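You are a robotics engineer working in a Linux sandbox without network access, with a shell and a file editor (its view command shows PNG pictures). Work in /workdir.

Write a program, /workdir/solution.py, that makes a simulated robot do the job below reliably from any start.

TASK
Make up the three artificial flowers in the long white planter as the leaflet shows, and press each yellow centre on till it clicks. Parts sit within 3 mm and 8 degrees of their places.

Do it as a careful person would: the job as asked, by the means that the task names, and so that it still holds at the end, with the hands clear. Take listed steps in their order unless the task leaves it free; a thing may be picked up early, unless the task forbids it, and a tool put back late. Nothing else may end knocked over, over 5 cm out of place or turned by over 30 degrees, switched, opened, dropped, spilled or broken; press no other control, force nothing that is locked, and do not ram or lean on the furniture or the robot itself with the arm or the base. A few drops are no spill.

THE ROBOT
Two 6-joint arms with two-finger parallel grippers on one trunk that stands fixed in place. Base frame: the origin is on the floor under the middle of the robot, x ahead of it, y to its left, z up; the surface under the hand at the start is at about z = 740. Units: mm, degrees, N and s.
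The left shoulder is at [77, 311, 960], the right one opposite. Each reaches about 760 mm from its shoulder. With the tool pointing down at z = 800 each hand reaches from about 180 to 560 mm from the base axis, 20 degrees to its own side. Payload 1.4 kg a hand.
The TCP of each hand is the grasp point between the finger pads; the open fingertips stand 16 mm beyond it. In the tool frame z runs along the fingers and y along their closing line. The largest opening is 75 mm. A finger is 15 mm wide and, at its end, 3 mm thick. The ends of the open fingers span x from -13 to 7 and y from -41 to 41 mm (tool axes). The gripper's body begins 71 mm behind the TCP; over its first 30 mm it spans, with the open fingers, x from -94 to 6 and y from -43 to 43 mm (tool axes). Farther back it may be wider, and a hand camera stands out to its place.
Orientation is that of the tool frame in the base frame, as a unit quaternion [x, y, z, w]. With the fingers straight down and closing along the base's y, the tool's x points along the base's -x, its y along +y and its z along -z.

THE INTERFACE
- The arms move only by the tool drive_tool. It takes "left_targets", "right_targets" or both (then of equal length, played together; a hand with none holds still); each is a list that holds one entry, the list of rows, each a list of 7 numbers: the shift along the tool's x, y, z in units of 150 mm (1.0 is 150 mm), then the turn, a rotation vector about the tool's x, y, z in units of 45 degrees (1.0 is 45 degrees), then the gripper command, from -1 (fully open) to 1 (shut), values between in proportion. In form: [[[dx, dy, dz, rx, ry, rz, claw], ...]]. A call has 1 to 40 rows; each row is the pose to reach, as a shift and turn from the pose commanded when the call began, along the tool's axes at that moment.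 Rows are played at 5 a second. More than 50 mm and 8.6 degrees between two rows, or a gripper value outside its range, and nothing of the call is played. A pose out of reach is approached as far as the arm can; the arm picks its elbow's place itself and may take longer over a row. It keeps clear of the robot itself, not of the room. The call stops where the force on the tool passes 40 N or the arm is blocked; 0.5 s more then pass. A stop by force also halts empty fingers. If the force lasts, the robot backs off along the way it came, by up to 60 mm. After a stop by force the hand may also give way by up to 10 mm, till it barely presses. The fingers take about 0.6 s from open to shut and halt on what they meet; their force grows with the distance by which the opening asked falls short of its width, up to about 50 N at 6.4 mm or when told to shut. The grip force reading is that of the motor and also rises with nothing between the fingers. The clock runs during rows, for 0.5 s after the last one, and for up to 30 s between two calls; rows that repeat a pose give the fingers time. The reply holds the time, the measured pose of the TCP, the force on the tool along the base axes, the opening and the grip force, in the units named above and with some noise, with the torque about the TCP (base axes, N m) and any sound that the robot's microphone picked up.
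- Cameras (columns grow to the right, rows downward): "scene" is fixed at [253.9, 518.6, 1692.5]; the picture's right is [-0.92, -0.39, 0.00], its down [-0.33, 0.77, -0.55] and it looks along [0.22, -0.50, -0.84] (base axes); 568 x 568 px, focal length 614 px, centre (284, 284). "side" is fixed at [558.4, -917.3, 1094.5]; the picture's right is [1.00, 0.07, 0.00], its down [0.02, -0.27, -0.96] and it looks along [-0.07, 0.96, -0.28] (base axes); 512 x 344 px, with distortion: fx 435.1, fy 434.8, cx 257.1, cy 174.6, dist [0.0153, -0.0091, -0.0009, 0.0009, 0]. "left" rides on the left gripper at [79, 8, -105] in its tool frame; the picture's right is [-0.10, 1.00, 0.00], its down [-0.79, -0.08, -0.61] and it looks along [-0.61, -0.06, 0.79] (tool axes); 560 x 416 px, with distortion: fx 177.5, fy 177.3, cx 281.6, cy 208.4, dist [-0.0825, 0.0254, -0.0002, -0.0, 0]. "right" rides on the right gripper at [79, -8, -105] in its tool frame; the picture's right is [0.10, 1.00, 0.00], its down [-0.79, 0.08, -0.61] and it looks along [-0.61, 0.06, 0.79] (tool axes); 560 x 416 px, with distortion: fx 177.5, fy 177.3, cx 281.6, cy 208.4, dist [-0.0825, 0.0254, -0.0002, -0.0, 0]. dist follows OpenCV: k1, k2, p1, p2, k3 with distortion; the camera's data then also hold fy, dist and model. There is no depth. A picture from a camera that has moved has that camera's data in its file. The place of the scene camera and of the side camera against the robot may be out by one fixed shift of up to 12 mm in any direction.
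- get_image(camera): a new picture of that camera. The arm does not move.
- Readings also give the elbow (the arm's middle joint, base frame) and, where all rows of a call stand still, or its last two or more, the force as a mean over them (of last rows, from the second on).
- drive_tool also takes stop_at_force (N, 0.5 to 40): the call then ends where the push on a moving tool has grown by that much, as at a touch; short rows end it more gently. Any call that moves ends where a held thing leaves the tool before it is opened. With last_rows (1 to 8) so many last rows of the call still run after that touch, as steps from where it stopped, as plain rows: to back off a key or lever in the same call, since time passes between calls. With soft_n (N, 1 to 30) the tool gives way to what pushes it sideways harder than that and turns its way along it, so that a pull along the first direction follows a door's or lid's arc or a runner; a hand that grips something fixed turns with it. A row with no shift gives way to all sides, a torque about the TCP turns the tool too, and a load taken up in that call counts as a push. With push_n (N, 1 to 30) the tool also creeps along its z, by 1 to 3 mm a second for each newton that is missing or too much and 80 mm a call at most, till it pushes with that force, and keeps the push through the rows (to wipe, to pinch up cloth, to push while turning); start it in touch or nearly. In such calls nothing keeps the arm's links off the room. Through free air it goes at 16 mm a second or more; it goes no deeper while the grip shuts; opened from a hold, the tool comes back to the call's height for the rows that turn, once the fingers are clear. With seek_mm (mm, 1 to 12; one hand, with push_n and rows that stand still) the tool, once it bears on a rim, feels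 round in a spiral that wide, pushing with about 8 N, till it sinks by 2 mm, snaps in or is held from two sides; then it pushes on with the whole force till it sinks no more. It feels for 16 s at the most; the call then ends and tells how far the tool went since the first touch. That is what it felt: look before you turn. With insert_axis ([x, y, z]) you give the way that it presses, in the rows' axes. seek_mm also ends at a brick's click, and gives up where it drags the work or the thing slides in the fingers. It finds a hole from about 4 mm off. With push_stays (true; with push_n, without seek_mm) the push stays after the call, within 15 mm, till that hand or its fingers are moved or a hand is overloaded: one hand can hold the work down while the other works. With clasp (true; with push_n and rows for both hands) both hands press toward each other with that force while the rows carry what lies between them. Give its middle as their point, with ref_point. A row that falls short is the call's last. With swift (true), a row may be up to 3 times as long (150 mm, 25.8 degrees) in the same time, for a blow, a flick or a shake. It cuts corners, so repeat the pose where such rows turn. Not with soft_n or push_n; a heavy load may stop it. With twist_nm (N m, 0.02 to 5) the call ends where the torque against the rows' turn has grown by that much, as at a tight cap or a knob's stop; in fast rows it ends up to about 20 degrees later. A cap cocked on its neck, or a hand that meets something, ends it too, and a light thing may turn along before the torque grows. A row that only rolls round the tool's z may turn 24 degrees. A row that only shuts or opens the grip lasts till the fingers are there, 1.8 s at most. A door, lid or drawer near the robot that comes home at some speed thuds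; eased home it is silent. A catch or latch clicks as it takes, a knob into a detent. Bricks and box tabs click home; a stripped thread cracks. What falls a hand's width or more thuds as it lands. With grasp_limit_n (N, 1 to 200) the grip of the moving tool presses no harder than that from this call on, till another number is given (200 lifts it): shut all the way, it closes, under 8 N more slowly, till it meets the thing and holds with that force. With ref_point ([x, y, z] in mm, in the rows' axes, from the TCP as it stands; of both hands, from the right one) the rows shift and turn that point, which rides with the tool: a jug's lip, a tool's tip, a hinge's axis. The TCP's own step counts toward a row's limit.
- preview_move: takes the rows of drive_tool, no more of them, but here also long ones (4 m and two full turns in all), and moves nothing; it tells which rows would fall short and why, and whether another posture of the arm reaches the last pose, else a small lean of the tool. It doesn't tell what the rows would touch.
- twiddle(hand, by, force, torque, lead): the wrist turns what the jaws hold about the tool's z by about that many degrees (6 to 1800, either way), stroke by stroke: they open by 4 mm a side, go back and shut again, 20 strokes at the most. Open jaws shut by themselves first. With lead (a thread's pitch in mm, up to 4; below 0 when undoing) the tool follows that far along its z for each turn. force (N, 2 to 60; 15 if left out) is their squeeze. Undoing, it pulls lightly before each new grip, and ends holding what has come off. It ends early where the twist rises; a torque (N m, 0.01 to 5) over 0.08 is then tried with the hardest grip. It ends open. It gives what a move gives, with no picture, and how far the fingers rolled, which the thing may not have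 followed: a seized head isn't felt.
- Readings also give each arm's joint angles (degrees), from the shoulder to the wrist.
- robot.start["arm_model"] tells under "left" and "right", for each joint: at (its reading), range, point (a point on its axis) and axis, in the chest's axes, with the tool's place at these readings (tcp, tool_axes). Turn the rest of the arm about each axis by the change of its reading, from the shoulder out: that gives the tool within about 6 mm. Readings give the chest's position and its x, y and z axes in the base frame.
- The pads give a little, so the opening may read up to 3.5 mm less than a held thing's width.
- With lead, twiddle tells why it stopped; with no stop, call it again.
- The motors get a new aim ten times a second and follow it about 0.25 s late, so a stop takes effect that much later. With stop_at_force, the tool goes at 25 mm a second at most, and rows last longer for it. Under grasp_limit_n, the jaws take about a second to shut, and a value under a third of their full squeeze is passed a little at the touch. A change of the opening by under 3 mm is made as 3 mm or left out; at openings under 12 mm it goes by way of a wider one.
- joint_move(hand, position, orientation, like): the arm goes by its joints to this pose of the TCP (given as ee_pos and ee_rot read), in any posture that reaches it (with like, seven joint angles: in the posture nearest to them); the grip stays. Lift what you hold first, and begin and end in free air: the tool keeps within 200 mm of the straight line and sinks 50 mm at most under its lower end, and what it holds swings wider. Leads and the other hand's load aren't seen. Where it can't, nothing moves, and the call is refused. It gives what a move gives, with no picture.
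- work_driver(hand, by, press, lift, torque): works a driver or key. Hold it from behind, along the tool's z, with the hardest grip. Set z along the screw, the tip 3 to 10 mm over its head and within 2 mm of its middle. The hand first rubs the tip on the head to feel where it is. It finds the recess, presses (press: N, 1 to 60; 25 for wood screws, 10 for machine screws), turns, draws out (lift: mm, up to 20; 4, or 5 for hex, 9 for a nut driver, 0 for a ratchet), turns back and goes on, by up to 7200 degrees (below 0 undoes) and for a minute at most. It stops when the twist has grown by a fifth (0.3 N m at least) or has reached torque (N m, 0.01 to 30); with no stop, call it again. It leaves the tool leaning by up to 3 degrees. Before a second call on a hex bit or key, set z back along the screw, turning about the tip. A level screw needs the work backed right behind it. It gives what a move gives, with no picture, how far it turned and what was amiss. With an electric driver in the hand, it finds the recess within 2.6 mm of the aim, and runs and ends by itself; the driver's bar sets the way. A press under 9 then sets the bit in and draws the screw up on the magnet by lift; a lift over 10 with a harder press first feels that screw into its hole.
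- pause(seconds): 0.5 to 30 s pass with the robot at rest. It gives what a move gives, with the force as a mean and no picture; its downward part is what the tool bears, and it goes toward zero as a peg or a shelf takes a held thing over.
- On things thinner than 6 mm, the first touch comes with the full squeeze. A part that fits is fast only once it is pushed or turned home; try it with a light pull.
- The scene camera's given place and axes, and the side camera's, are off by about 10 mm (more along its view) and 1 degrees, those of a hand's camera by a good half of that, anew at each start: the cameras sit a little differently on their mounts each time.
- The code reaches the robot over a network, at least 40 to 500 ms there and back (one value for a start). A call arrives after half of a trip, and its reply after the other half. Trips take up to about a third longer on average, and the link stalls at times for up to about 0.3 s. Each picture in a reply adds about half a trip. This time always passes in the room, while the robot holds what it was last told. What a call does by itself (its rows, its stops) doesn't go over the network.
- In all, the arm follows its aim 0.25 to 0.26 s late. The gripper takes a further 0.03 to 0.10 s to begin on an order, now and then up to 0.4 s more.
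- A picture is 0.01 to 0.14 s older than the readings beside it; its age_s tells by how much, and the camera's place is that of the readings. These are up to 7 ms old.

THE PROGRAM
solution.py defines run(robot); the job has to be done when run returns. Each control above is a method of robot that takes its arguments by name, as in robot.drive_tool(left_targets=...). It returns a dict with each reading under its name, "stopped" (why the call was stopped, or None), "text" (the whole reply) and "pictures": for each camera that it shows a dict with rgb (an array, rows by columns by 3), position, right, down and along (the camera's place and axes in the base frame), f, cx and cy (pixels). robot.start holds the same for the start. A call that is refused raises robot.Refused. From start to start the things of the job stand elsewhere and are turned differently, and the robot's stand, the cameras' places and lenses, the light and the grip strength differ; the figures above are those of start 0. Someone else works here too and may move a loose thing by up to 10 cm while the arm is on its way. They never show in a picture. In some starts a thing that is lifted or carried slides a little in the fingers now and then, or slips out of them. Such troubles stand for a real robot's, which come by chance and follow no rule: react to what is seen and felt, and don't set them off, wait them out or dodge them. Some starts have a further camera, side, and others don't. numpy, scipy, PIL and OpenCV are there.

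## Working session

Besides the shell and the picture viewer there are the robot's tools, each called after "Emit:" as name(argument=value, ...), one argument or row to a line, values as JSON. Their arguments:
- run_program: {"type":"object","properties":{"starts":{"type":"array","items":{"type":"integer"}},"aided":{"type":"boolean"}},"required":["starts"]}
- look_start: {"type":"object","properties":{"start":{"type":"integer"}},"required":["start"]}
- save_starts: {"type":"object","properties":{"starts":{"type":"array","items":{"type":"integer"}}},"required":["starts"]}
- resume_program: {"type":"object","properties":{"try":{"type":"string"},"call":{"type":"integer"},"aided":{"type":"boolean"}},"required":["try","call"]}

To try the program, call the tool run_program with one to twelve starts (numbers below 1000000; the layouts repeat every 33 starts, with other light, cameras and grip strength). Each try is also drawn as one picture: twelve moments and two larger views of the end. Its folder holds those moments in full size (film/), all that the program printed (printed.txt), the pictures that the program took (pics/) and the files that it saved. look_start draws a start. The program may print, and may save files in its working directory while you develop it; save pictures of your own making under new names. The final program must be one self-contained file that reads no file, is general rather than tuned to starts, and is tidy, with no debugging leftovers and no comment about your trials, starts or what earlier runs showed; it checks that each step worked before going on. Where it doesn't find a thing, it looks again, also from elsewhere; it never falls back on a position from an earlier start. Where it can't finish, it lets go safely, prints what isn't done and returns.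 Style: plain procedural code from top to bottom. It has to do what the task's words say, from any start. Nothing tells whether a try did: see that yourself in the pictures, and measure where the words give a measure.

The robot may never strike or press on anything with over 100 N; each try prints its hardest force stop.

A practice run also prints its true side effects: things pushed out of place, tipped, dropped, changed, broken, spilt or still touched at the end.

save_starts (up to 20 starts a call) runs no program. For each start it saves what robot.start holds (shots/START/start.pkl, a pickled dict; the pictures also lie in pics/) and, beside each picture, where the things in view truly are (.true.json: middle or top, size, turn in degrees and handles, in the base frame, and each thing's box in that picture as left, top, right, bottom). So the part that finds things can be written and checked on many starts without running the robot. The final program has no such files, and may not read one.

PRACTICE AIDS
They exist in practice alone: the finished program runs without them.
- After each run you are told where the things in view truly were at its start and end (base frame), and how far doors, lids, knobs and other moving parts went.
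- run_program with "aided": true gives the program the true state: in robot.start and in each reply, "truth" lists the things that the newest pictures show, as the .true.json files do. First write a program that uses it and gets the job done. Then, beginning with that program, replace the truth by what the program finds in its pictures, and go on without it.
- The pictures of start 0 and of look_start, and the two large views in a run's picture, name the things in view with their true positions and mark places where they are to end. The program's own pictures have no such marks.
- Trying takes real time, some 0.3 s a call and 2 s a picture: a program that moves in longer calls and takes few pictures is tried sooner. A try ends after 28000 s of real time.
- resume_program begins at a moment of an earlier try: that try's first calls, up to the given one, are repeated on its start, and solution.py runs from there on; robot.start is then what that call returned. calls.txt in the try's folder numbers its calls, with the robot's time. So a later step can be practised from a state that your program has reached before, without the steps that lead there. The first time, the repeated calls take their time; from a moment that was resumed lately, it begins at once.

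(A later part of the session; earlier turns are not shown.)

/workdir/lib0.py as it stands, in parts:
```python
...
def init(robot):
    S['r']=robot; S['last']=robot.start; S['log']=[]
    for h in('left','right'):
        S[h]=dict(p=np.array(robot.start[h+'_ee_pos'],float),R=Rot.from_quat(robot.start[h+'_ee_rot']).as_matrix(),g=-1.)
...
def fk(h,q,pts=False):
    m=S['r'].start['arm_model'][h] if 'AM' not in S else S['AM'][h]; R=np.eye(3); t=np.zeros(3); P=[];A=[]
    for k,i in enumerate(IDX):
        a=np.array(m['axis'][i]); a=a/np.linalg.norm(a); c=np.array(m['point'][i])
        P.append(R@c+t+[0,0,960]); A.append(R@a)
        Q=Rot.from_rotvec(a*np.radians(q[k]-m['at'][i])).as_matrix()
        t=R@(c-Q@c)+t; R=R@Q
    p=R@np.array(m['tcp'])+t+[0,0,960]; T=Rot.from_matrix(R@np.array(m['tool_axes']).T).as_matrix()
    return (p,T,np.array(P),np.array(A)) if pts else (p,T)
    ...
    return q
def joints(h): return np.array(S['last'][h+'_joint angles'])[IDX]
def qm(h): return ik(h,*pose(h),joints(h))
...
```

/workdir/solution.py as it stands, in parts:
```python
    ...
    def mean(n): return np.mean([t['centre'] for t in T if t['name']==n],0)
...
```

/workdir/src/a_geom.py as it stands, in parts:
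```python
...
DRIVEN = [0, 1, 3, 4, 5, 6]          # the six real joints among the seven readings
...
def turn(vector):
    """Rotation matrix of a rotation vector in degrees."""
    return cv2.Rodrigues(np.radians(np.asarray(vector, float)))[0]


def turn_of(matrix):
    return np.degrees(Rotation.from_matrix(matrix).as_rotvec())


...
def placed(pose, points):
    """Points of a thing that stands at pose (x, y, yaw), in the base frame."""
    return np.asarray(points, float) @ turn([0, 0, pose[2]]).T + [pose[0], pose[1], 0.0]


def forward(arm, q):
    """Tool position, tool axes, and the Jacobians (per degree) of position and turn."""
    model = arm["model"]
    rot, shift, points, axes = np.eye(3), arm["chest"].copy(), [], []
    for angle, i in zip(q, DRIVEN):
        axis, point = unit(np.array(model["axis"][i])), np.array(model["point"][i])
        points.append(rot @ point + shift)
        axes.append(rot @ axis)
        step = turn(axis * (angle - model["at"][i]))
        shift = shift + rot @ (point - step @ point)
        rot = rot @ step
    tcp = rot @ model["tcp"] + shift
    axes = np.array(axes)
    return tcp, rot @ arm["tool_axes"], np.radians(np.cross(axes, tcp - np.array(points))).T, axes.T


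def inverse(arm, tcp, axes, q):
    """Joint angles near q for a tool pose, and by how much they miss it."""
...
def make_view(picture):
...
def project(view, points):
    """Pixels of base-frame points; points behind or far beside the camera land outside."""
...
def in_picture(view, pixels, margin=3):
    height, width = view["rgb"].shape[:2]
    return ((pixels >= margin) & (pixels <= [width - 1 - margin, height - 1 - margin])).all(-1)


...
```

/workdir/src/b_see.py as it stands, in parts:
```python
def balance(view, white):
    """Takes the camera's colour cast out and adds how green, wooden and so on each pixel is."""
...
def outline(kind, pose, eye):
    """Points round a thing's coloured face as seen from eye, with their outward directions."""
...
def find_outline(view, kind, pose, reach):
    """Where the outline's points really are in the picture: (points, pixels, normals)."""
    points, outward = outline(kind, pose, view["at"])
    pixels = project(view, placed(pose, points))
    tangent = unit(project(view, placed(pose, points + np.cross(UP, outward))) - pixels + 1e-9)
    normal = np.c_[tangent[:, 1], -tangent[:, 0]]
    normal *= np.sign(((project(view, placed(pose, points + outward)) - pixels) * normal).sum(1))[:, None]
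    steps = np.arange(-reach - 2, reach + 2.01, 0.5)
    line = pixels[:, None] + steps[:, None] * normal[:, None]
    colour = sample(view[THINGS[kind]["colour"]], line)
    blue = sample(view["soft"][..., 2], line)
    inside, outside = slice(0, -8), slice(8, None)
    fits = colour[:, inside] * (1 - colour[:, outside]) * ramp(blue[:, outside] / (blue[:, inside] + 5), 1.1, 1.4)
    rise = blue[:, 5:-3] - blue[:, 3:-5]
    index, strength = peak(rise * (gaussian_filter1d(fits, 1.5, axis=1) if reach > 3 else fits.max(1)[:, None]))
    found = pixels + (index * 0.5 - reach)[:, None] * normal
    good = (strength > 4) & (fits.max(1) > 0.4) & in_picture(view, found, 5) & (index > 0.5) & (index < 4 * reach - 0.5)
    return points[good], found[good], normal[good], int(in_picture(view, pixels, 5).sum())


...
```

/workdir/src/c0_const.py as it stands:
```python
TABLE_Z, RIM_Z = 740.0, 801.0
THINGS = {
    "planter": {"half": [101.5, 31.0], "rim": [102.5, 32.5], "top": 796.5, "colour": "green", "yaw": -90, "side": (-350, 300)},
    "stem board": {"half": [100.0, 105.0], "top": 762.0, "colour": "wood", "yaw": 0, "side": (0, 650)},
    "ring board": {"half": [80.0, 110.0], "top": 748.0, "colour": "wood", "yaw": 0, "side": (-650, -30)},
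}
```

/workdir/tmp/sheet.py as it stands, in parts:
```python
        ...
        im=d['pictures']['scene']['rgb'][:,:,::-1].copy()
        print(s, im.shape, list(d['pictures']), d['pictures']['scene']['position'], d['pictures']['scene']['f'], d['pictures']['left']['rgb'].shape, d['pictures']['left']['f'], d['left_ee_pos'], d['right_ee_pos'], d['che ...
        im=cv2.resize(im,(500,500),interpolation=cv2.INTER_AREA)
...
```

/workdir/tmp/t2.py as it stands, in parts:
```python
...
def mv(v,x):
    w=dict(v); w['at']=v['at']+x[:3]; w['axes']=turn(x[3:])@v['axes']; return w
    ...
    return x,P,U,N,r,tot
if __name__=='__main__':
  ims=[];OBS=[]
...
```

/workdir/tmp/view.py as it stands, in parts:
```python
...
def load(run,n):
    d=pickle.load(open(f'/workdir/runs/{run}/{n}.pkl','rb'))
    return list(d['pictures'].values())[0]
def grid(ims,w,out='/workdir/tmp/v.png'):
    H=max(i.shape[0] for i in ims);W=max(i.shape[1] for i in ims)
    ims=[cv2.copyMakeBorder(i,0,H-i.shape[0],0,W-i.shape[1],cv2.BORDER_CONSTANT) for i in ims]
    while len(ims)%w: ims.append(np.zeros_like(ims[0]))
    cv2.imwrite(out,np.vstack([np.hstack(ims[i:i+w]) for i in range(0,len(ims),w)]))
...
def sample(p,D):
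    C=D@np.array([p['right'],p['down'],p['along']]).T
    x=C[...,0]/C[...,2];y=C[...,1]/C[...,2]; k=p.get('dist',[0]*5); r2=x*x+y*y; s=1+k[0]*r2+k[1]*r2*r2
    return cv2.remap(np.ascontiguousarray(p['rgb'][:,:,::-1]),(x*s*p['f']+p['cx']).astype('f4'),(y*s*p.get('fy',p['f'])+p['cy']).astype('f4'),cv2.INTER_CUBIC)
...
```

View /workdir/tmp/v1.png

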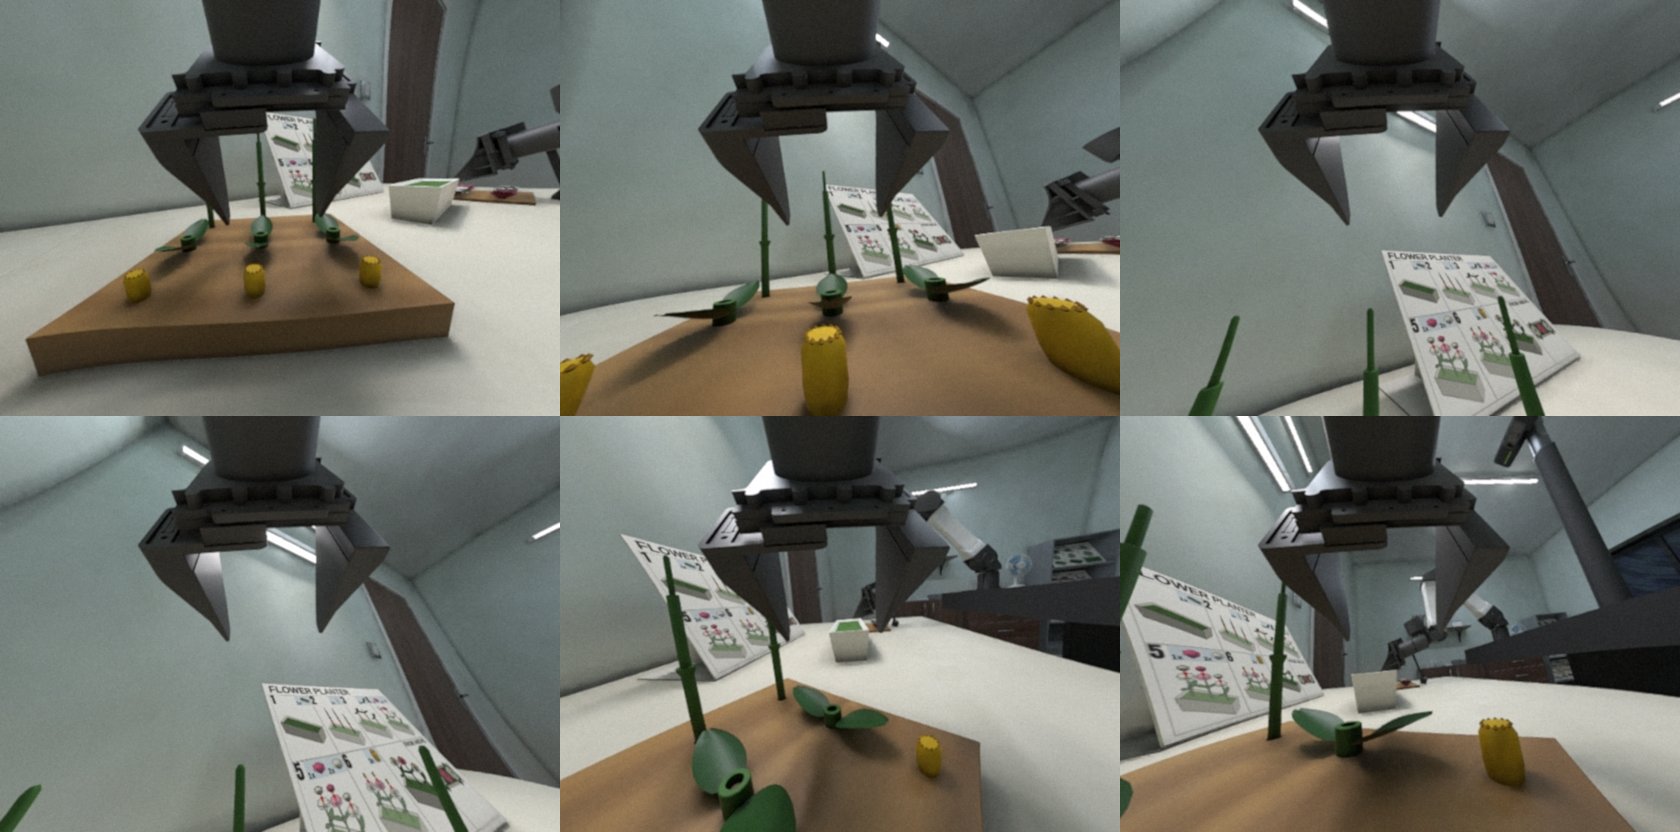

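View /workdir/tmp/v2.png

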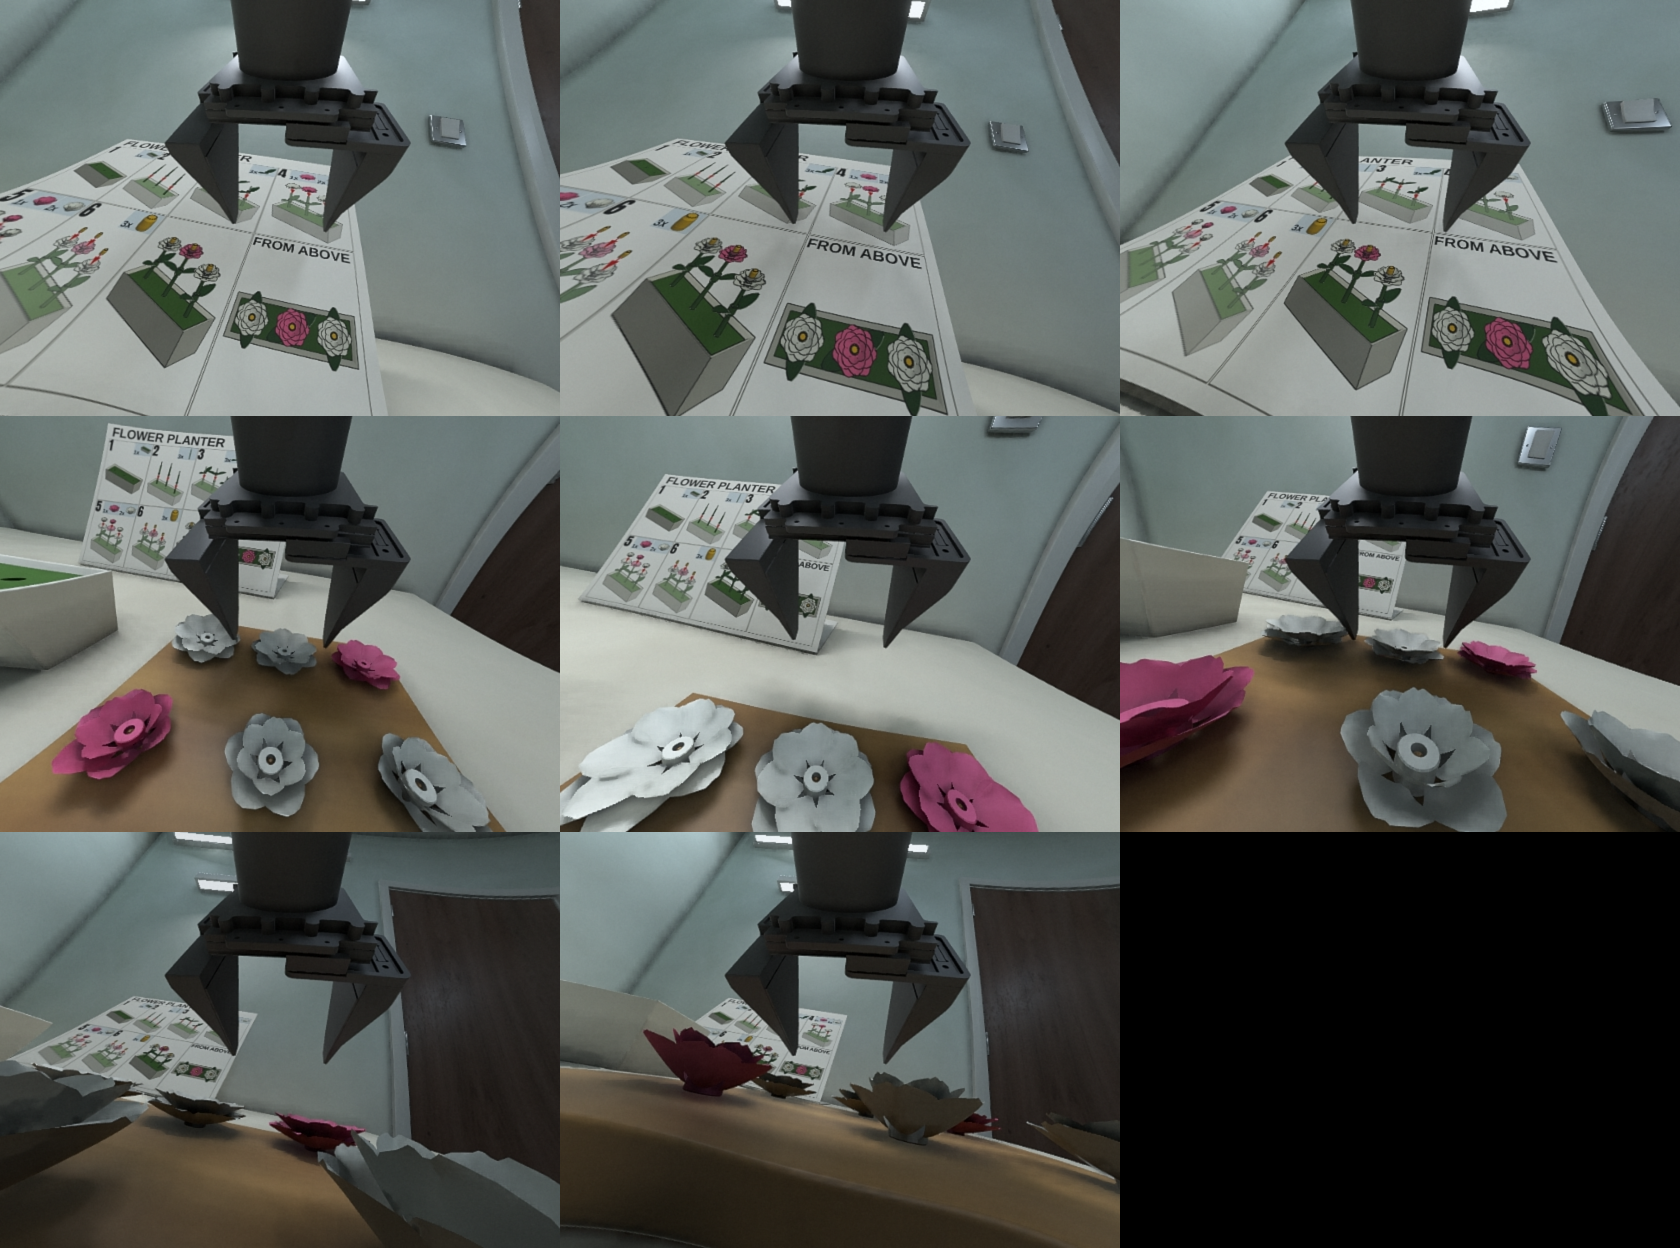

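```bash
cd /workdir/tmp; cat > t3.py <<'E'
import sys,pickle,json
for f in('a_geom','c0_const','b_see'): exec(open(f'../src/{f}.py').read())
from view import grid
np.set_printoptions(linewidth=200,suppress=True,precision=2)
ims=[]
for s in (0,1,2,3,5,8):
    d=pickle.load(open(f'../shots/{s}/start.pkl','rb')); T=json.load(open(f'../shots/{s}/pics/000_scene.true.json'))['things']
    v=make_view(d['pictures']['scene'])
    R=[t for t in T if 'petal' in t['name']]
    if len(R)<6: continue
    c=np.mean([t['centre'] for t in R],0); yaw=R[0]['yaw']-90
    g=np.stack(np.meshgrid(np.arange(-150,150,.75),np.arange(-150,150,.75),indexing='ij'),-1); g=np.concatenate([g,np.full(g.shape[:2]+(1,),748.)],-1)
    im=sample(v['rgb'],project(v,placed([c[0],c[1],yaw],g)))[::-1,::-1,::-1].astype('u1').copy()
    for k in range(0,400,40): im[k,::4]=0; im[::4,k]=0
    ims.append(im)
grid(ims,3)
E
python t3.py
```

```text
(no output)
```

View /workdir/tmp/v.png

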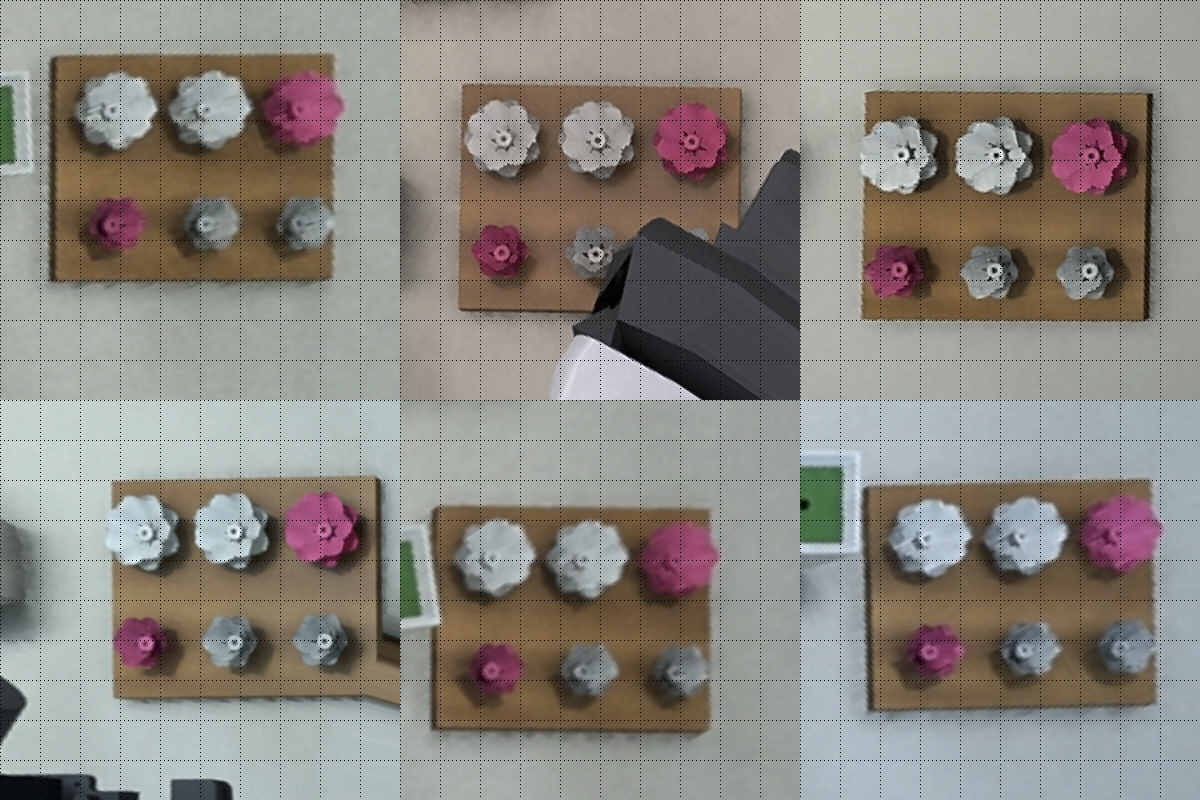

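```bash
cd /workdir/tmp; sed -i 's/"half": \[80.0, 110.0\]/"half": [85.0, 105.0]/' ../src/c0_const.py; time python t2.py; cat > t4.py <<'E'
from t2 import *
import t2
O=pickle.load(open('obs.pkl','rb'))
Ds={s:pickle.load(open(f'../runs/008_start{s}/D.pkl','rb')) for s in(0,2,8,14,31)}
V=[]
for s,h,n,kind,pose,x in O:
    D=Ds[s]['D']; white=np.median(D[h+'survey0']['pic']['rgb'][20:100,200:360].reshape(-1,3),0)
    v=make_view(D[h+n]['pic']); balance(v,white); V.append((s,h,n,kind,pose,mv(v,x)))
for kind,key,ax,vals in(('ring board','half',0,[84,84.5,85,85.5,86]),('stem board','half',0,[98,99,100,101,102,103,104,105]),('planter','half',1,[30,30.5,31,31.5,32,32.5]),('planter','rim',1,[31.5,32,32.5,33,33.5,34])):
    old=THINGS[kind][key][ax]
    for val in vals:
        THINGS[kind][key][ax]=val; E=[]
        for s,h,n,k,pose,v in V:
            if k!=kind: continue
            x=np.zeros(6)
            for reach in(3,2):
                P,U,N,tot=find_outline(mv(v,x),kind,pose,reach); W=placed(pose,P)
                x=least_squares(lambda x:np.r_[((project(mv(v,x),W)-U)*N).sum(1),x/[300,300,150,60,60,60]],x,loss='cauchy',f_scale=.5).x
            E.append(np.mean(np.minimum(abs(((project(mv(v,x),W)-U)*N).sum(1)),.5)))
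        print(kind,key,val,'%.4f'%np.mean(E),len(E))
    THINGS[kind][key][ax]=old
E
time python t4.py
```

```text
2 l b2 stem board [606. 304.  25.] 0.50 [2.66 3.18 8.82 1.31 2.7  3.14] 73 73 172 0.07
8 r b2 ring board [ 522. -330.   10.] 0.50 [ 12.79 -10.53  -3.11   0.7    0.95   3.75] 81 81 136 0.06
14 r survey1 ring board [ 522. -350.   20.] 0.47 [61.57  2.64  6.87  0.42  5.57 -1.01] 44 46 178 0.09
14 r b0 ring board [ 518. -362.   20.] 0.45 [ 33.66  72.81 -77.7  -19.65  -2.98  -0.67] 52 57 180 0.10
14 r b2 ring board [ 542. -366.   15.] 0.49 [-31.48 -19.82  28.44   8.53   1.42  -2.02] 94 96 180 0.08
14 r b3 ring board [ 570. -390.   20.] 0.52 [ 44.42 -50.64  -7.68   1.38   5.37   0.5 ] 105 106 180 0.07
31 l b3 stem board [514. 296.   0.] 0.49 [ 2.5   8.21  3.05  0.27  0.15 -3.36] 65 65 128 0.07
31 l p4 planter [ 510.  -26. -110.] 0.36 [-60.61  23.29   5.91  -2.06  -3.36   1.05] 113 113 116 0.09
122
ring board half 84 0.1495 25
ring board half 84.5 0.1337 25
ring board half 85 0.1293 25
ring board half 85.5 0.1349 25
ring board half 86 0.1431 25
stem board half 98 0.1451 28
stem board half 99 0.1210 28
stem board half 100 0.1068 28
stem board half 101 0.1215 28
stem board half 102 0.1351 28
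stem board half 103 0.1180 28
stem board half 104 0.1130 28
stem board half 105 0.1164 28
planter half 30 0.0953 69
planter half 30.5 0.0986 69
planter half 31 0.1025 69
planter half 31.5 0.1078 69
planter half 32 0.1133 69
planter half 32.5 0.1177 69
planter rim 31.5 0.0969 69
planter rim 32 0.0989 69
planter rim 32.5 0.1025 69
planter rim 33 0.1086 69
planter rim 33.5 0.1129 69
planter rim 34 0.1171 69
real	0m12.391s
user	0m11.432s
sys	0m1.081s

real	0m13.987s
user	0m13.459s
sys	0m0.712s
```

```bash
cd /workdir/tmp; cat > t5.py <<'E'
from t2 import *
ims=[]
for s,h,n in((14,'r','survey1'),(14,'r','b0'),(14,'r','b2'),(8,'r','b2'),(2,'l','b2'),(31,'l','b3')):
    D=pickle.load(open(f'../runs/008_start{s}/D.pkl','rb'))['D']; white=np.median(D[h+'survey0']['pic']['rgb'][20:100,200:360].reshape(-1,3),0)
    v=make_view(D[h+n]['pic']); balance(v,white); print(white)
    ims+= [np.clip(v['rgb'][:260][::-1,::-1,::-1],0,255).astype('u1'), (np.dstack([v['pink'],v['green'],v['wood']])[:260][::-1,::-1]*255).astype('u1')]
grid(ims,2)
E
python t5.py
```

```text
[178. 173. 161.]
[178. 173. 161.]
[178. 173. 161.]
[200. 201. 203.]
[184. 171. 154.]
[164. 162. 150.]
```

View /workdir/tmp/v.png

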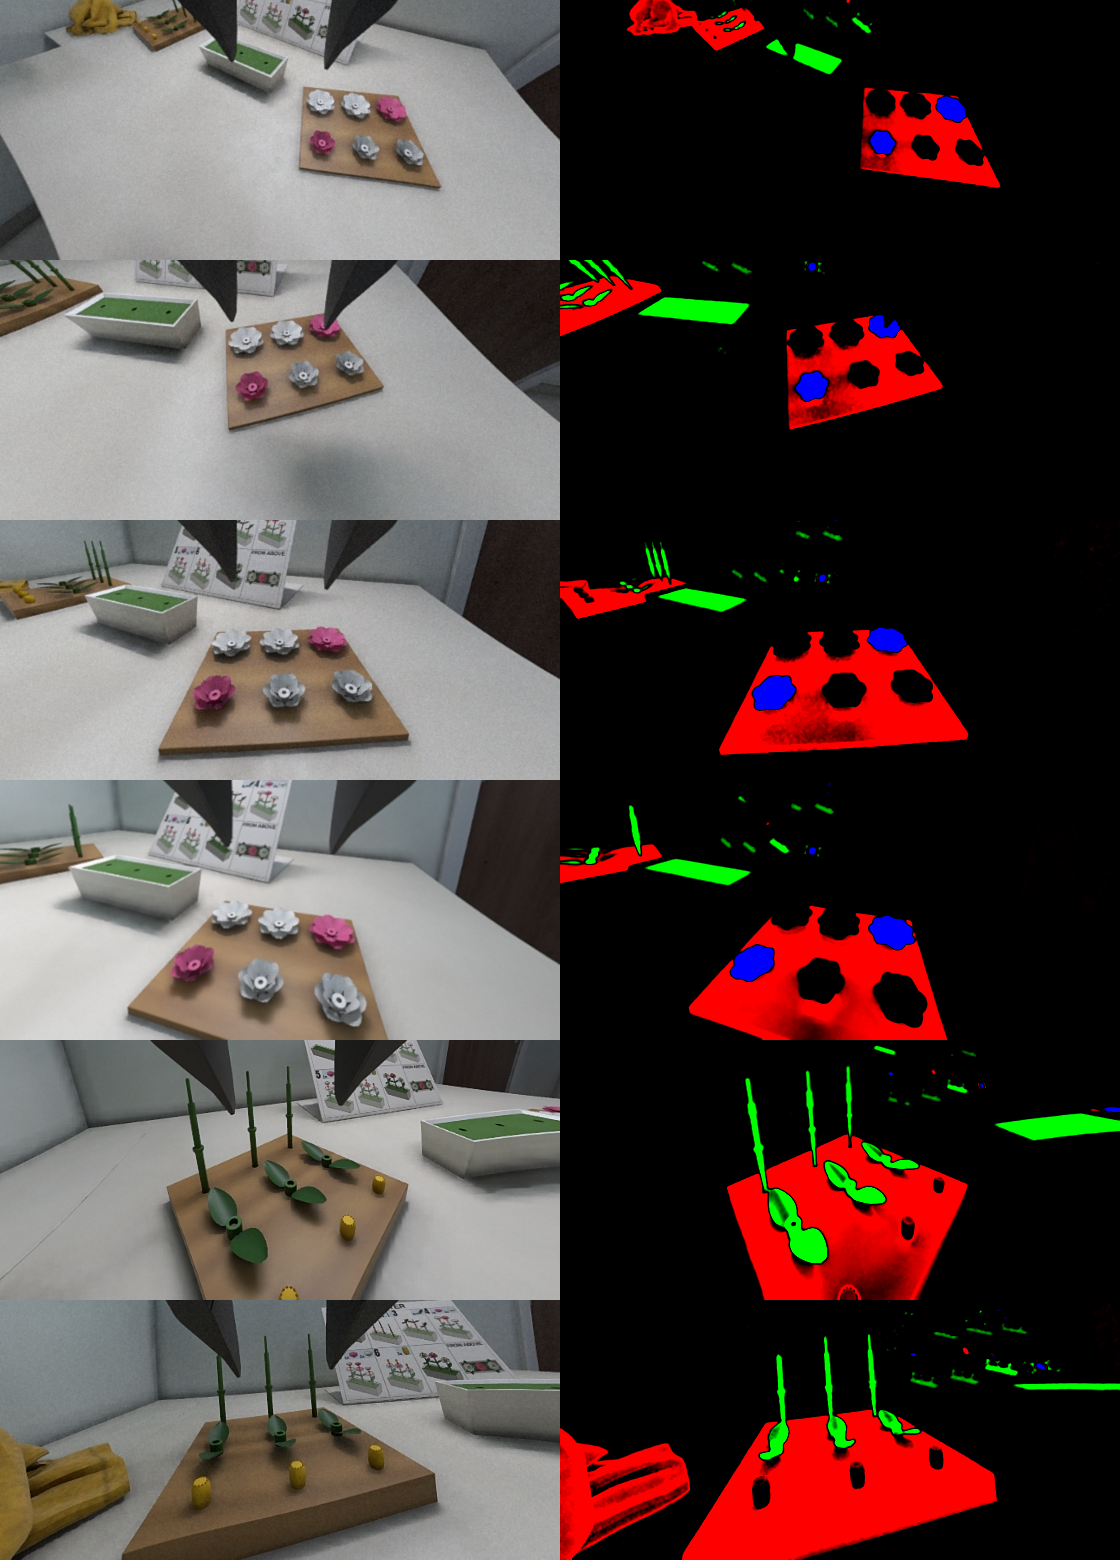

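```bash
cd /workdir/tmp; cat > t6.py <<'E'
from t2 import *
from t1 import fingertips
O=pickle.load(open('obs.pkl','rb'))
Ds={s:pickle.load(open(f'../runs/008_start{s}/D.pkl','rb')) for s in(0,2,8,14,31)}
def mkarm(st,h):
    m=st['arm_model'][h]; print
    return dict(model=m,chest=np.array(st['chest position'],float),tool_axes=Rotation.from_matrix(np.array(m['tool_axes']).T).as_matrix(),limits=np.array([m['range'][i] for i in DRIVEN],float))
def truthposes(T):
    out={}
    p=[t for t in T if 'planter' in t['name']][0]; out['planter']=np.array([*p['centre'][:2],p['yaw']])
    R=[t for t in T if 'petal' in t['name']]
    if len(R)==6: out['ring board']=np.r_[np.mean([t['centre'][:2] for t in R],0),R[0]['yaw']-90]
    L=[t for t in T if 'collar' in t['name']]
    if len(L)==3: out['stem board']=np.r_[np.mean([t['centre'][:2] for t in L],0),L[0]['yaw']]
    return out
if __name__=='__main__':
 for s in Ds:
  F=Ds[s]; D=F['D']; st=F['start']; TP=truthposes(st['truth'])
  for h in('left','right'):
    arm=mkarm(st,h); white=np.median(D[h[0]+'survey0']['pic']['rgb'][20:100,200:360].reshape(-1,3),0); obs=[]; kinds=['planter',{'left':'stem board','right':'ring board'}[h]]; init={}
    for s_,h_,n,kind,pose,x in O:
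        if s_!=s or h_!=h[0]: continue
        d=D[h[0]+n]; v=make_view(d['pic']); balance(v,white); P,U,N,tot=find_outline(mv(v,x),kind,pose,2)
        k=abs(((project(mv(v,x),placed(pose,P))-U)*N).sum(1))<.6
        R=Rotation.from_quat(d['st'][h+'_ee_rot']).as_matrix(); p=np.array(d['st'][h+'_ee_pos']); q=inverse(arm,p,R,np.array(d['st'][h+'_joint angles'])[DRIVEN])[0]
        obs.append((n,kind,P[k],U[k],N[k],q,v,R.T@(v['at']-p),R.T@v['axes'])); init[kind]=pose
    def cam(x,o,loc=0):
        p,R,_,_=forward(arm,o[5]+x[:6]+loc); w=dict(o[6]); w['at']=p+R@(o[7]+x[6:9]); w['axes']=R@turn(x[9:12])@o[8]; return w
    def res(x,o,loc=0):
        k=kinds.index(o[1]); return ((project(cam(x,o,loc),placed(x[12+3*k:15+3*k],o[2]))-o[3])*o[4]).sum(1)
    x=np.r_[np.zeros(12),init[kinds[0]],init[kinds[1]]]
    S=least_squares(lambda x:np.r_[np.concatenate([res(x,o) for o in obs])/4,x[:12]/[3,3,3,3,3,3,6,6,6,.5,.5,.5]],x); x=S.x
    print(s,h,'dq',x[:6],'mount',x[6:12],'| obj err',*[x[12+3*k:15+3*k]-TP.get(kinds[k],np.nan) for k in(0,1)])
    out=[]
    for o in obs:
        loc=least_squares(lambda l:np.r_[res(x,o,l)/1.0,l/.7],np.zeros(6)).x; p0,R0,_,_=forward(arm,o[5]+x[:6]); p1,R1,_,_=forward(arm,o[5]+x[:6]+loc)
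        out.append(np.r_[p1-p0,turn_of(R1@R0.T),res(x,o).std(),res(x,o,loc).std()])
    print('     rms local',np.sqrt((np.array(out)**2).mean(0)))
E
time python t6.py
```

```text
0 left dq [ 0.    0.43 -0.68 -0.74  0.71  2.54] mount [10.39 -6.45 -7.59  0.17 -0.95  0.01] | obj err [ 7.34 -6.9   0.63] [14.52 -7.64 -0.06]
     rms local [4.29 2.85 3.   0.52 0.43 0.34 0.84 0.22]
0 right dq [ 0.   -1.75  2.14  1.02  3.67 -4.76] mount [ 9.93 -1.79 -8.96 -0.55 -0.84 -0.11] | obj err [ -7.55 -15.3   -2.76] [-10.91 -17.18  -1.4 ]
     rms local [3.49 1.66 2.79 0.3  0.38 0.29 0.95 0.2 ]
2 left dq [-0.    0.03  0.19  3.21 -1.1  -0.74] mount [-5.69  4.49 12.79 -0.28 -0.38 -0.03] | obj err [-12.4   -9.78   1.29] [-3.76 -0.52 -0.18]
     rms local [2.43 2.75 2.27 0.45 0.32 0.44 0.89 0.21]
2 right dq [ 0.   -2.18  2.79 -3.09  1.28  1.65] mount [-3.63  3.14 -5.85  0.04 -0.34  0.01] | obj err [ 6.88 -5.34 -1.38] [ 1.99 -5.23 -1.21]
     rms local [4.33 2.4  3.62 0.51 0.4  0.32 0.82 0.25]
8 left dq [ 0.    0.1   0.33  0.2  -0.92 -3.31] mount [ 0.17 -5.18 -3.62  0.   -0.94  0.14] | obj err [-4.34 -7.22  0.3 ] [ 5.53 -9.15 -0.35]
     rms local [3.37 2.66 2.34 0.52 0.39 0.34 0.73 0.2 ]
8 right dq [-0.   -1.55  1.84  0.1   1.77  2.3 ] mount [-0.38 -1.23  7.85 -0.92 -0.89  0.08] | obj err [-3.07 -3.36 -1.99] [-5.25 -5.09 -0.71]
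     rms local [3.65 1.74 2.76 0.29 0.33 0.31 0.84 0.22]
14 left dq [ 0.   -0.6   1.7   0.63  2.19  2.2 ] mount [-3.14 -8.49 -0.56  0.29 -0.5   0.03] | obj err [-10.89   1.07   1.15] [-2.08 -0.95  0.35]
     rms local [4.02 3.01 3.33 0.31 0.28 0.26 1.04 0.18]
14 right dq [ 0.   -1.18  3.13  3.19  0.46 -0.49] mount [10.38  0.49 -4.43 -1.47 -0.95 -0.03] | obj err [-28.7    2.01  -0.33] [-24.66   2.81   0.11]
     rms local [4.3  2.5  3.51 0.34 0.26 0.27 0.84 0.21]
31 left dq [-0.   -0.98  1.22 -3.48  0.02  1.15] mount [  5.55   5.49 -10.22  -0.15  -1.1   -0.11] | obj err [10.88 -2.49  1.08] [18.88  0.33  0.43]
     rms local [2.4  1.94 1.74 0.24 0.15 0.24 0.63 0.16]
31 right dq [-0.   -1.13  1.49  0.5  -0.23 -1.51] mount [ 6.3  -1.75 -1.4   0.27 -0.72 -0.02] | obj err [-2.15  2.21 -1.34] [-2.84 -0.66  0.03]
     rms local [5.34 2.35 4.88 0.82 0.36 0.41 0.95 0.24]
real	0m7.535s
user	0m11.322s
sys	0m0.257s
```

```bash
cd /workdir/tmp; cat > t7.py <<'E'
from t6 import *
from scipy.sparse import lil_matrix
# planter dimensions with free camera poses, scale from the holes
obs=[];ims=[]
for s,h,n,kind,pose,x in O:
    if kind!='planter' or n[0] not in 'p': continue
    D=Ds[s]['D']; white=np.median(D[h+'survey0']['pic']['rgb'][20:100,200:360].reshape(-1,3),0)
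    v=make_view(D[h+n]['pic']); balance(v,white); v=mv(v,x); P,U,N,tot=find_outline(v,kind,pose,2)
    k=abs(((project(v,placed(pose,P))-U)*N).sum(1))<.7; P,U,N=P[k],U[k],N[k]
    H=[]
    g=np.stack(np.meshgrid(np.arange(-9,9.1,.5),np.arange(-9,9.1,.5),indexing='ij'),-1)
    for hx in(-70,0,70):
        G=np.concatenate([g+[hx,0],np.full(g.shape[:2]+(1,),796.5)],-1); px=project(v,placed(pose,G)); val=sample(v['soft'][...,1],px); gr=sample(v['green'],px)
        if not in_picture(v,px).all() or gr[0].min()<.9 or gr[-1].min()<.9 or gr[:,0].min()<.9 or gr[:,-1].min()<.9: continue
        b=np.median(val); w=np.clip(b-val-.3*(b-val.min()),0,None)
        if val.min()>.75*b: continue
        H.append((hx,(px*w[...,None]).sum((0,1))/w.sum()))
    if len(H)>=2: obs.append((s,h,n,pose,v,P,U,N,H))
    if s in(0,8,14) and n in('p1','p3'):
        g=np.stack(np.meshgrid(np.arange(-45,45,.5),np.arange(-120,120,.5),indexing='ij')[::-1],-1); G=np.concatenate([g,np.full(g.shape[:2]+(1,),796.5)],-1)
        ims.append(np.clip(sample(v['rgb'],project(v,placed(pose,G)))[::-1,:,::-1],0,255).astype('u1'))
grid(ims,3); print(len(obs))
arms=sorted({o[:2] for o in obs})
def res(x):
    hx,hy,rx,ry,dz,bias=x[:6]; out=[]
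    for i,(s,h,n,pose,v,P,U,N,H) in enumerate(obs):
        w=mv(v,x[16+6*i:22+6*i]); w['f']=v['f']*(1+x[6+arms.index((s,h))]/100)
        eye=turn([0,0,-pose[2]])@(w['at']-[pose[0],pose[1],0]); Q=P.copy()
        side=np.where(abs(P[:,0])>=abs(P[:,0]).max()-4.5,0,1) if 0 else None
        for j in range(len(P)):
            pass
        ax=SID[i]; sg=np.sign(P[np.arange(len(P)),ax]); rim=np.array([rx,ry])[ax]; half=np.array([hx,hy])[ax]
        Q[np.arange(len(P)),ax]=sg*np.minimum(half,rim+(rim-sg*eye[ax])*dz/(eye[2]-796.5-dz))
        out.append(((project(w,placed(pose,Q))-U)*N).sum(1)-bias)
        out.append(np.concatenate([3*(project(w,placed(pose,[a,0,796.5]))-u) for a,u in H]))
    return np.r_[np.concatenate(out),x[6:16]/5]
SID=[]
for s,h,n,pose,v,P,U,N,H in obs:
    pts,outw=outline('planter',pose,v['at']); SID.append(np.array([abs(outw[np.linalg.norm(pts-p,axis=1).argmin()]).argmax() for p in P]))
x=np.r_[101.5,31,102.5,32.5,4.5,0,np.zeros(10+6*len(obs))]
S=least_squares(res,x,loss='soft_l1',f_scale=.3,max_nfev=15); print(S.x[:6],S.x[6:16],res(x).std(),S.fun.std())
print(np.sqrt(np.diag(np.linalg.pinv(S.jac.T@S.jac)))[:16]*.3)
E
time python t7.py
```

```text
47
[100.48  30.62 102.58  33.06   3.79   0.62] [2.08 2.11 1.9  2.   2.02 1.97 2.05 1.98 1.98 1.8 ] 0.9535237959215476 0.6195648736574099
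[0.25 0.25 0.24 0.24 0.15 0.07 0.47 0.6  0.46 0.42 0.44 0.45 0.43 0.46 0.48 0.43]
real	0m30.091s
user	0m32.225s
sys	0m0.692s
```

View /workdir/tmp/v.png

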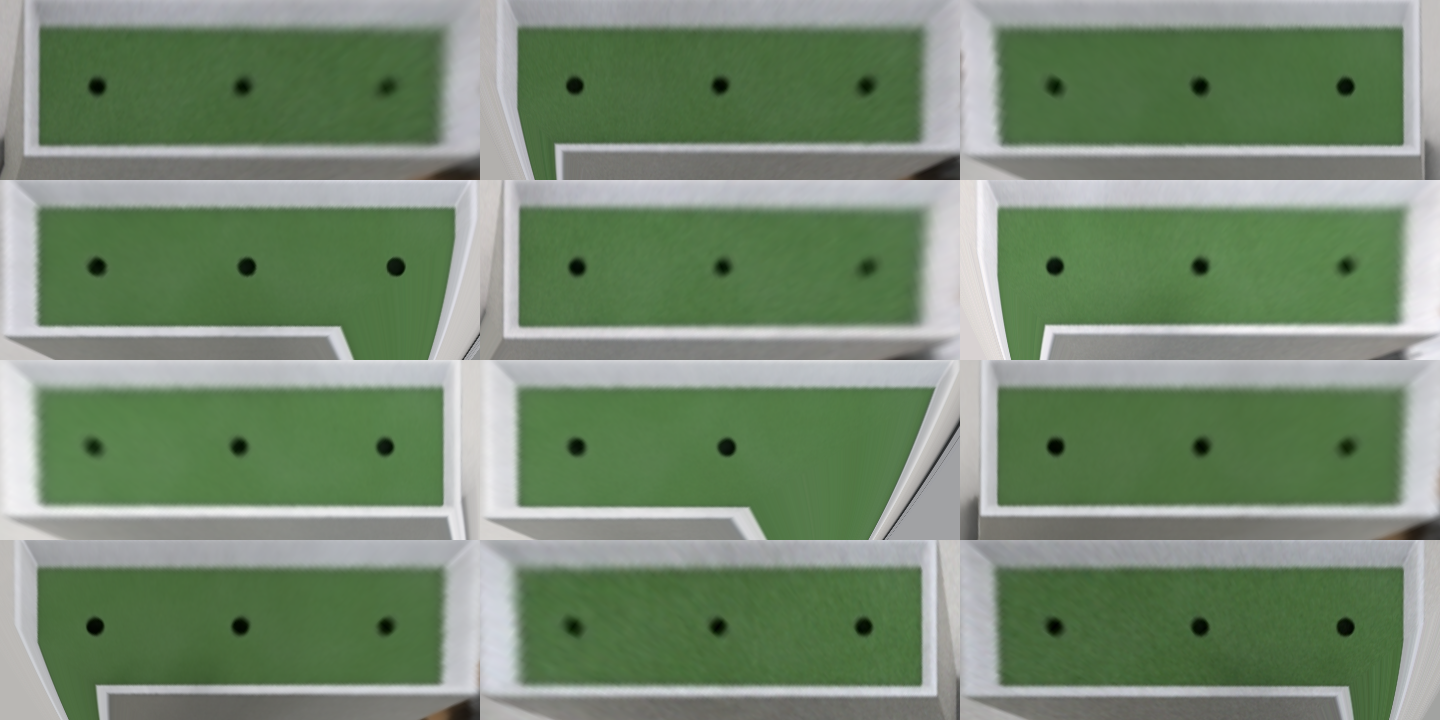

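```bash
cd /workdir/tmp; python - <<'E'
s=open('t7.py').read()
s=s.replace("hx,hy,rx,ry,dz,bias=x[:6];","sp,hy,rx,ry,dz,bias=x[:6]; hx=101.5;").replace("[a,0,796.5]","[a*sp/70,0,796.5]").replace("np.r_[101.5,31,102.5","np.r_[72.7,30,102.5").replace("max_nfev=15","max_nfev=25,x_scale='jac'").replace("for hx in(-70,0,70)","for hx in(-72,0,72)").replace("a*sp/70","a*sp/72")
open('t7.py','w').write(s)
E
time python t7.py
```

```text
48
[ 72.49  29.68 105.85  33.3    3.82   0.24] [-0.52  0.11 -0.04 -0.13 -0.47  0.13 -0.1  -0.4  -0.4  -0.44] 0.8621920505084587 0.14828973973194326
[0.04 0.09 0.27 0.22 0.2  0.04 0.31 0.42 0.33 0.3  0.29 0.31 0.3  0.38 0.35 0.31]
real	0m54.618s
user	0m58.746s
sys	0m0.763s
```

```bash
cd /workdir/tmp; cat > ../src/c0_const.py <<'E'
TABLE_Z, RIM_Z = 740.0, 801.0
THINGS = {
    "planter": {"half": [98.0, 28.7], "rim": [102.2, 32.15], "top": 797.3, "colour": "green", "yaw": -90, "side": (-350, 300)},
    "stem board": {"half": [100.0, 105.0], "top": 762.0, "colour": "wood", "yaw": 0, "side": (0, 650)},
    "ring board": {"half": [85.0, 105.0], "top": 748.0, "colour": "wood", "yaw": 0, "side": (-650, -30)},
}
E
sed -i 's/    return points\[good\], found\[good\]/    return points[good], (found - 0.24 * normal)[good]/' ../src/b_see.py
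python t2.py >/dev/null; cat > t8.py <<'E'
from t6 import *
A=[]
for s in Ds:
  F=Ds[s]; D=F['D']; st=F['start']; TP=truthposes(st['truth'])
  for h in('left','right'):
    arm=mkarm(st,h); white=np.median(D[h[0]+'survey0']['pic']['rgb'][20:100,200:360].reshape(-1,3),0); obs=[]; kinds=['planter',{'left':'stem board','right':'ring board'}[h]]; init={}
    for s_,h_,n,kind,pose,x in O:
        if s_!=s or h_!=h[0]: continue
        d=D[h[0]+n]; v=make_view(d['pic']); balance(v,white); P,U,N,tot=find_outline(mv(v,x),kind,pose,2); W=placed(pose,P)
        S=least_squares(lambda x:((project(mv(v,x),W)-U)*N).sum(1),x,loss='cauchy',f_scale=.4); w=mv(v,S.x)
        C=np.linalg.inv(S.jac.T@S.jac+1e-6*np.eye(6))*.6**2+np.diag([.3,.3,.3,.1,.1,.1])**2
        R=Rotation.from_quat(d['st'][h+'_ee_rot']).as_matrix(); p=np.array(d['st'][h+'_ee_pos']); q=inverse(arm,p,R,np.array(d['st'][h+'_joint angles'])[DRIVEN])[0]
        Z=turn([0,0,-pose[2]]); Z6=np.kron(np.eye(2),Z)
        obs.append(dict(n=n,k=kinds.index(kind),kind=kind,q=q,m=R.T@(v['at']-p),M=R.T@v['axes'],at=Z@(w['at']-[pose[0],pose[1],THINGS[kind]['top']]),ax=Z@w['axes'],C=Z6@C@Z6.T)); init[kind]=pose
    A.append(dict(s=s,h=h,arm=arm,obs=obs,init=np.r_[init[kinds[0]],init[kinds[1]]],TP=TP,kinds=kinds))
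pickle.dump(A,open('A.pkl','wb'))
E
python t8.py; cat > t9.py <<'E'
from t2 import *
A=pickle.load(open('A.pkl','rb'))
SIG=np.array([.3,.3,.3,.3,.3,.3])
for a in A:
    for i,o in enumerate(a['obs']):
        p,R,jp,jr=forward(a['arm'],o['q']); o['lev']=jp[2,1:4]/np.radians(1)/np.array([500,350,150])
        prev=[b for b in a['obs'][:i] if b['n']!=o['n']]; o['dir']=np.sign(o['q']-prev[-1]['q'])*(abs(o['q']-prev[-1]['q'])>1) if prev else np.zeros(6)
def res(a,x,g,raw=False):
    out=[]
    for o in a['obs']:
        q=o['q']+x[:6]; q[1:4]+=g[:3]*o['lev']; q+=g[5:11]*o['dir']
        p,R,jp,jr=forward(a['arm'],q); arm=R@(o['m']+x[6:9]); at=p+arm; ax=R@turn(x[9:12])@o['M']; pose=x[12+3*o['k']:15+3*o['k']]; Z=turn([0,0,-pose[2]])
        top=THINGS[o['kind']]['top']+(g[3] if o['k']==0 else 0); sc=1+(g[4]/100 if o['k']==0 else 0)
        e=np.r_[Z@(at-[pose[0],pose[1],top])-o['at']*sc,turn_of(Z@ax@o['ax'].T)]
        J=np.vstack([Z@(jp+np.radians(np.cross(jr.T,arm)).T),Z@jr]); C=o['C']+J@np.diag(SIG**2)@J.T
        out.append(np.linalg.solve(np.linalg.cholesky(C),e) if not raw else np.diag(SIG**2)@J.T@np.linalg.solve(C,e))
    return np.r_[np.concatenate(out),x[:12]/[2,2,2,3,3,3,7,5,7,.5,.5,.5]] if not raw else np.array(out)
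n=len(A)
def allres(X): return np.r_[np.concatenate([res(a,X[11+18*i:29+18*i],X[:11]) for i,a in enumerate(A)]),X[:11]/10]
X=np.r_[np.zeros(11),np.concatenate([np.r_[np.zeros(12),a['init']] for a in A])]
from scipy.sparse import lil_matrix
m=len(allres(X)); Sp=np.zeros((m,len(X))); Sp[:,:11]=1; r=0
for i,a in enumerate(A):
    k=6*len(a['obs'])+12; Sp[r:r+k,11+18*i:29+18*i]=1; r+=k
from scipy.optimize._numdiff import approx_derivative
for it in range(5):
    J=approx_derivative(allres,X,sparsity=Sp,method='2-point',abs_step=1e-4).toarray(); r=allres(X); w=1/np.sqrt(1+(r/2.5)**2); X=X-np.linalg.lstsq(J*w[:,None],r*w,rcond=None)[0]
print('flex',X[:3],'top',X[3],'scale%',X[4],'backlash',X[5:11],'chi',allres(X).std()); print(np.sqrt(np.diag(np.linalg.inv(J.T@J)))[:11])
for i,a in enumerate(A):
    x=X[11+18*i:29+18*i]; print(a['s'],a['h'],x[:6],x[6:12],[x[12+3*k:15+3*k]-a['TP'][a['kinds'][k]] for k in(0,1)],res(a,x,X[:11],True).std(0))
E
time python t9.py
```

```text
flex [-0.85  0.44 -0.2 ] top 7.67110721002685 scale% -3.2004547625317303 backlash [-0.17 -0.02 -0.09 -0.55 -0.33 -0.07] chi 1.0641795870174293
[0.38 0.61 0.22 0.84 0.32 0.04 0.05 0.07 0.08 0.05 0.04]
0 left [ 0.   -0.89 -0.33 -1.59 -0.01  0.41] [ 6.42 -2.08  0.42  0.34 -0.45  0.04] [array([13.59, -4.98, -2.23]), array([25.8 , -9.65, -2.43])] [0.15 0.2  0.19 0.16 0.45 0.37]
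0 right [ 0.   -1.31  0.54  1.4   2.65 -6.44] [ 3.96  1.73 -6.07  0.   -0.52 -0.15] [array([  0.69, -11.26,  -0.15]), array([ 0.3 , -9.66,  0.31])] [0.07 0.17 0.13 0.23 0.28 0.28]
2 left [ 0.   -0.83 -0.01  2.95 -0.34 -1.85] [-5.07  5.84 13.96  0.25  0.09 -0.05] [array([-9.19, -0.34, -0.56]), array([-2.5 ,  2.1 , -1.15])] [0.11 0.22 0.25 0.19 0.33 0.26]
2 right [ 0.   -1.77  1.38 -2.86  1.67 -0.03] [-4.18  0.7  -3.85 -0.57 -0.39 -0.02] [array([ 12.15, -10.99,   0.79]), array([ 9.64, -7.12,  0.49])] [0.12 0.26 0.22 0.19 0.33 0.27]
8 left [ 0.   -0.77 -0.44  0.7  -1.04 -5.02] [-2.76  2.64  6.52  0.44 -1.17  0.04] [array([ 6.  , -3.13, -1.72]), array([18.04, -7.51, -1.99])] [0.19 0.2  0.21 0.19 0.39 0.3 ]
8 right [ 0.   -1.8   0.89  0.32  1.01  0.83] [-4.45 -1.09 11.54 -0.44 -0.3   0.05] [array([ 3.48, -4.2 ,  0.47]), array([ 2.32, -2.68,  0.95])] [0.06 0.18 0.14 0.22 0.21 0.23]
14 left [ 0.   -1.33  0.14  1.88  1.85  1.  ] [-6.03 -2.41  8.53  0.26 -0.35  0.02] [array([ 0.48,  4.08, -0.32]), array([ 6.99,  2.4 , -0.8 ])] [0.14 0.2  0.21 0.19 0.26 0.2 ]
14 right [ 0.   -1.94  1.5   4.12 -1.07 -2.06] [ 6.69  0.96  3.13 -0.17 -0.16 -0.08] [array([-20.24,   3.7 ,   1.93]), array([-15.88,   8.5 ,   1.8 ])] [0.14 0.17 0.13 0.17 0.2  0.21]
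31 left [ 0.   -1.5  -0.14 -2.39 -0.09 -0.11] [ 3.99  5.88 -2.01  0.05 -1.18 -0.1 ] [array([15.7 , -2.21, -1.09]), array([26.95, -0.86, -0.89])] [0.06 0.11 0.15 0.17 0.18 0.19]
31 right [ 0.   -1.54  0.39  0.7   0.01 -3.1 ] [ 5.8  -3.13  2.41 -0.52 -0.25 -0.01] [array([ 1.78, -2.3 ,  0.57]), array([3.55, 0.72, 1.63])] [0.1  0.25 0.18 0.14 0.41 0.31]
real	0m8.161s
user	0m8.863s
sys	0m0.068s
```

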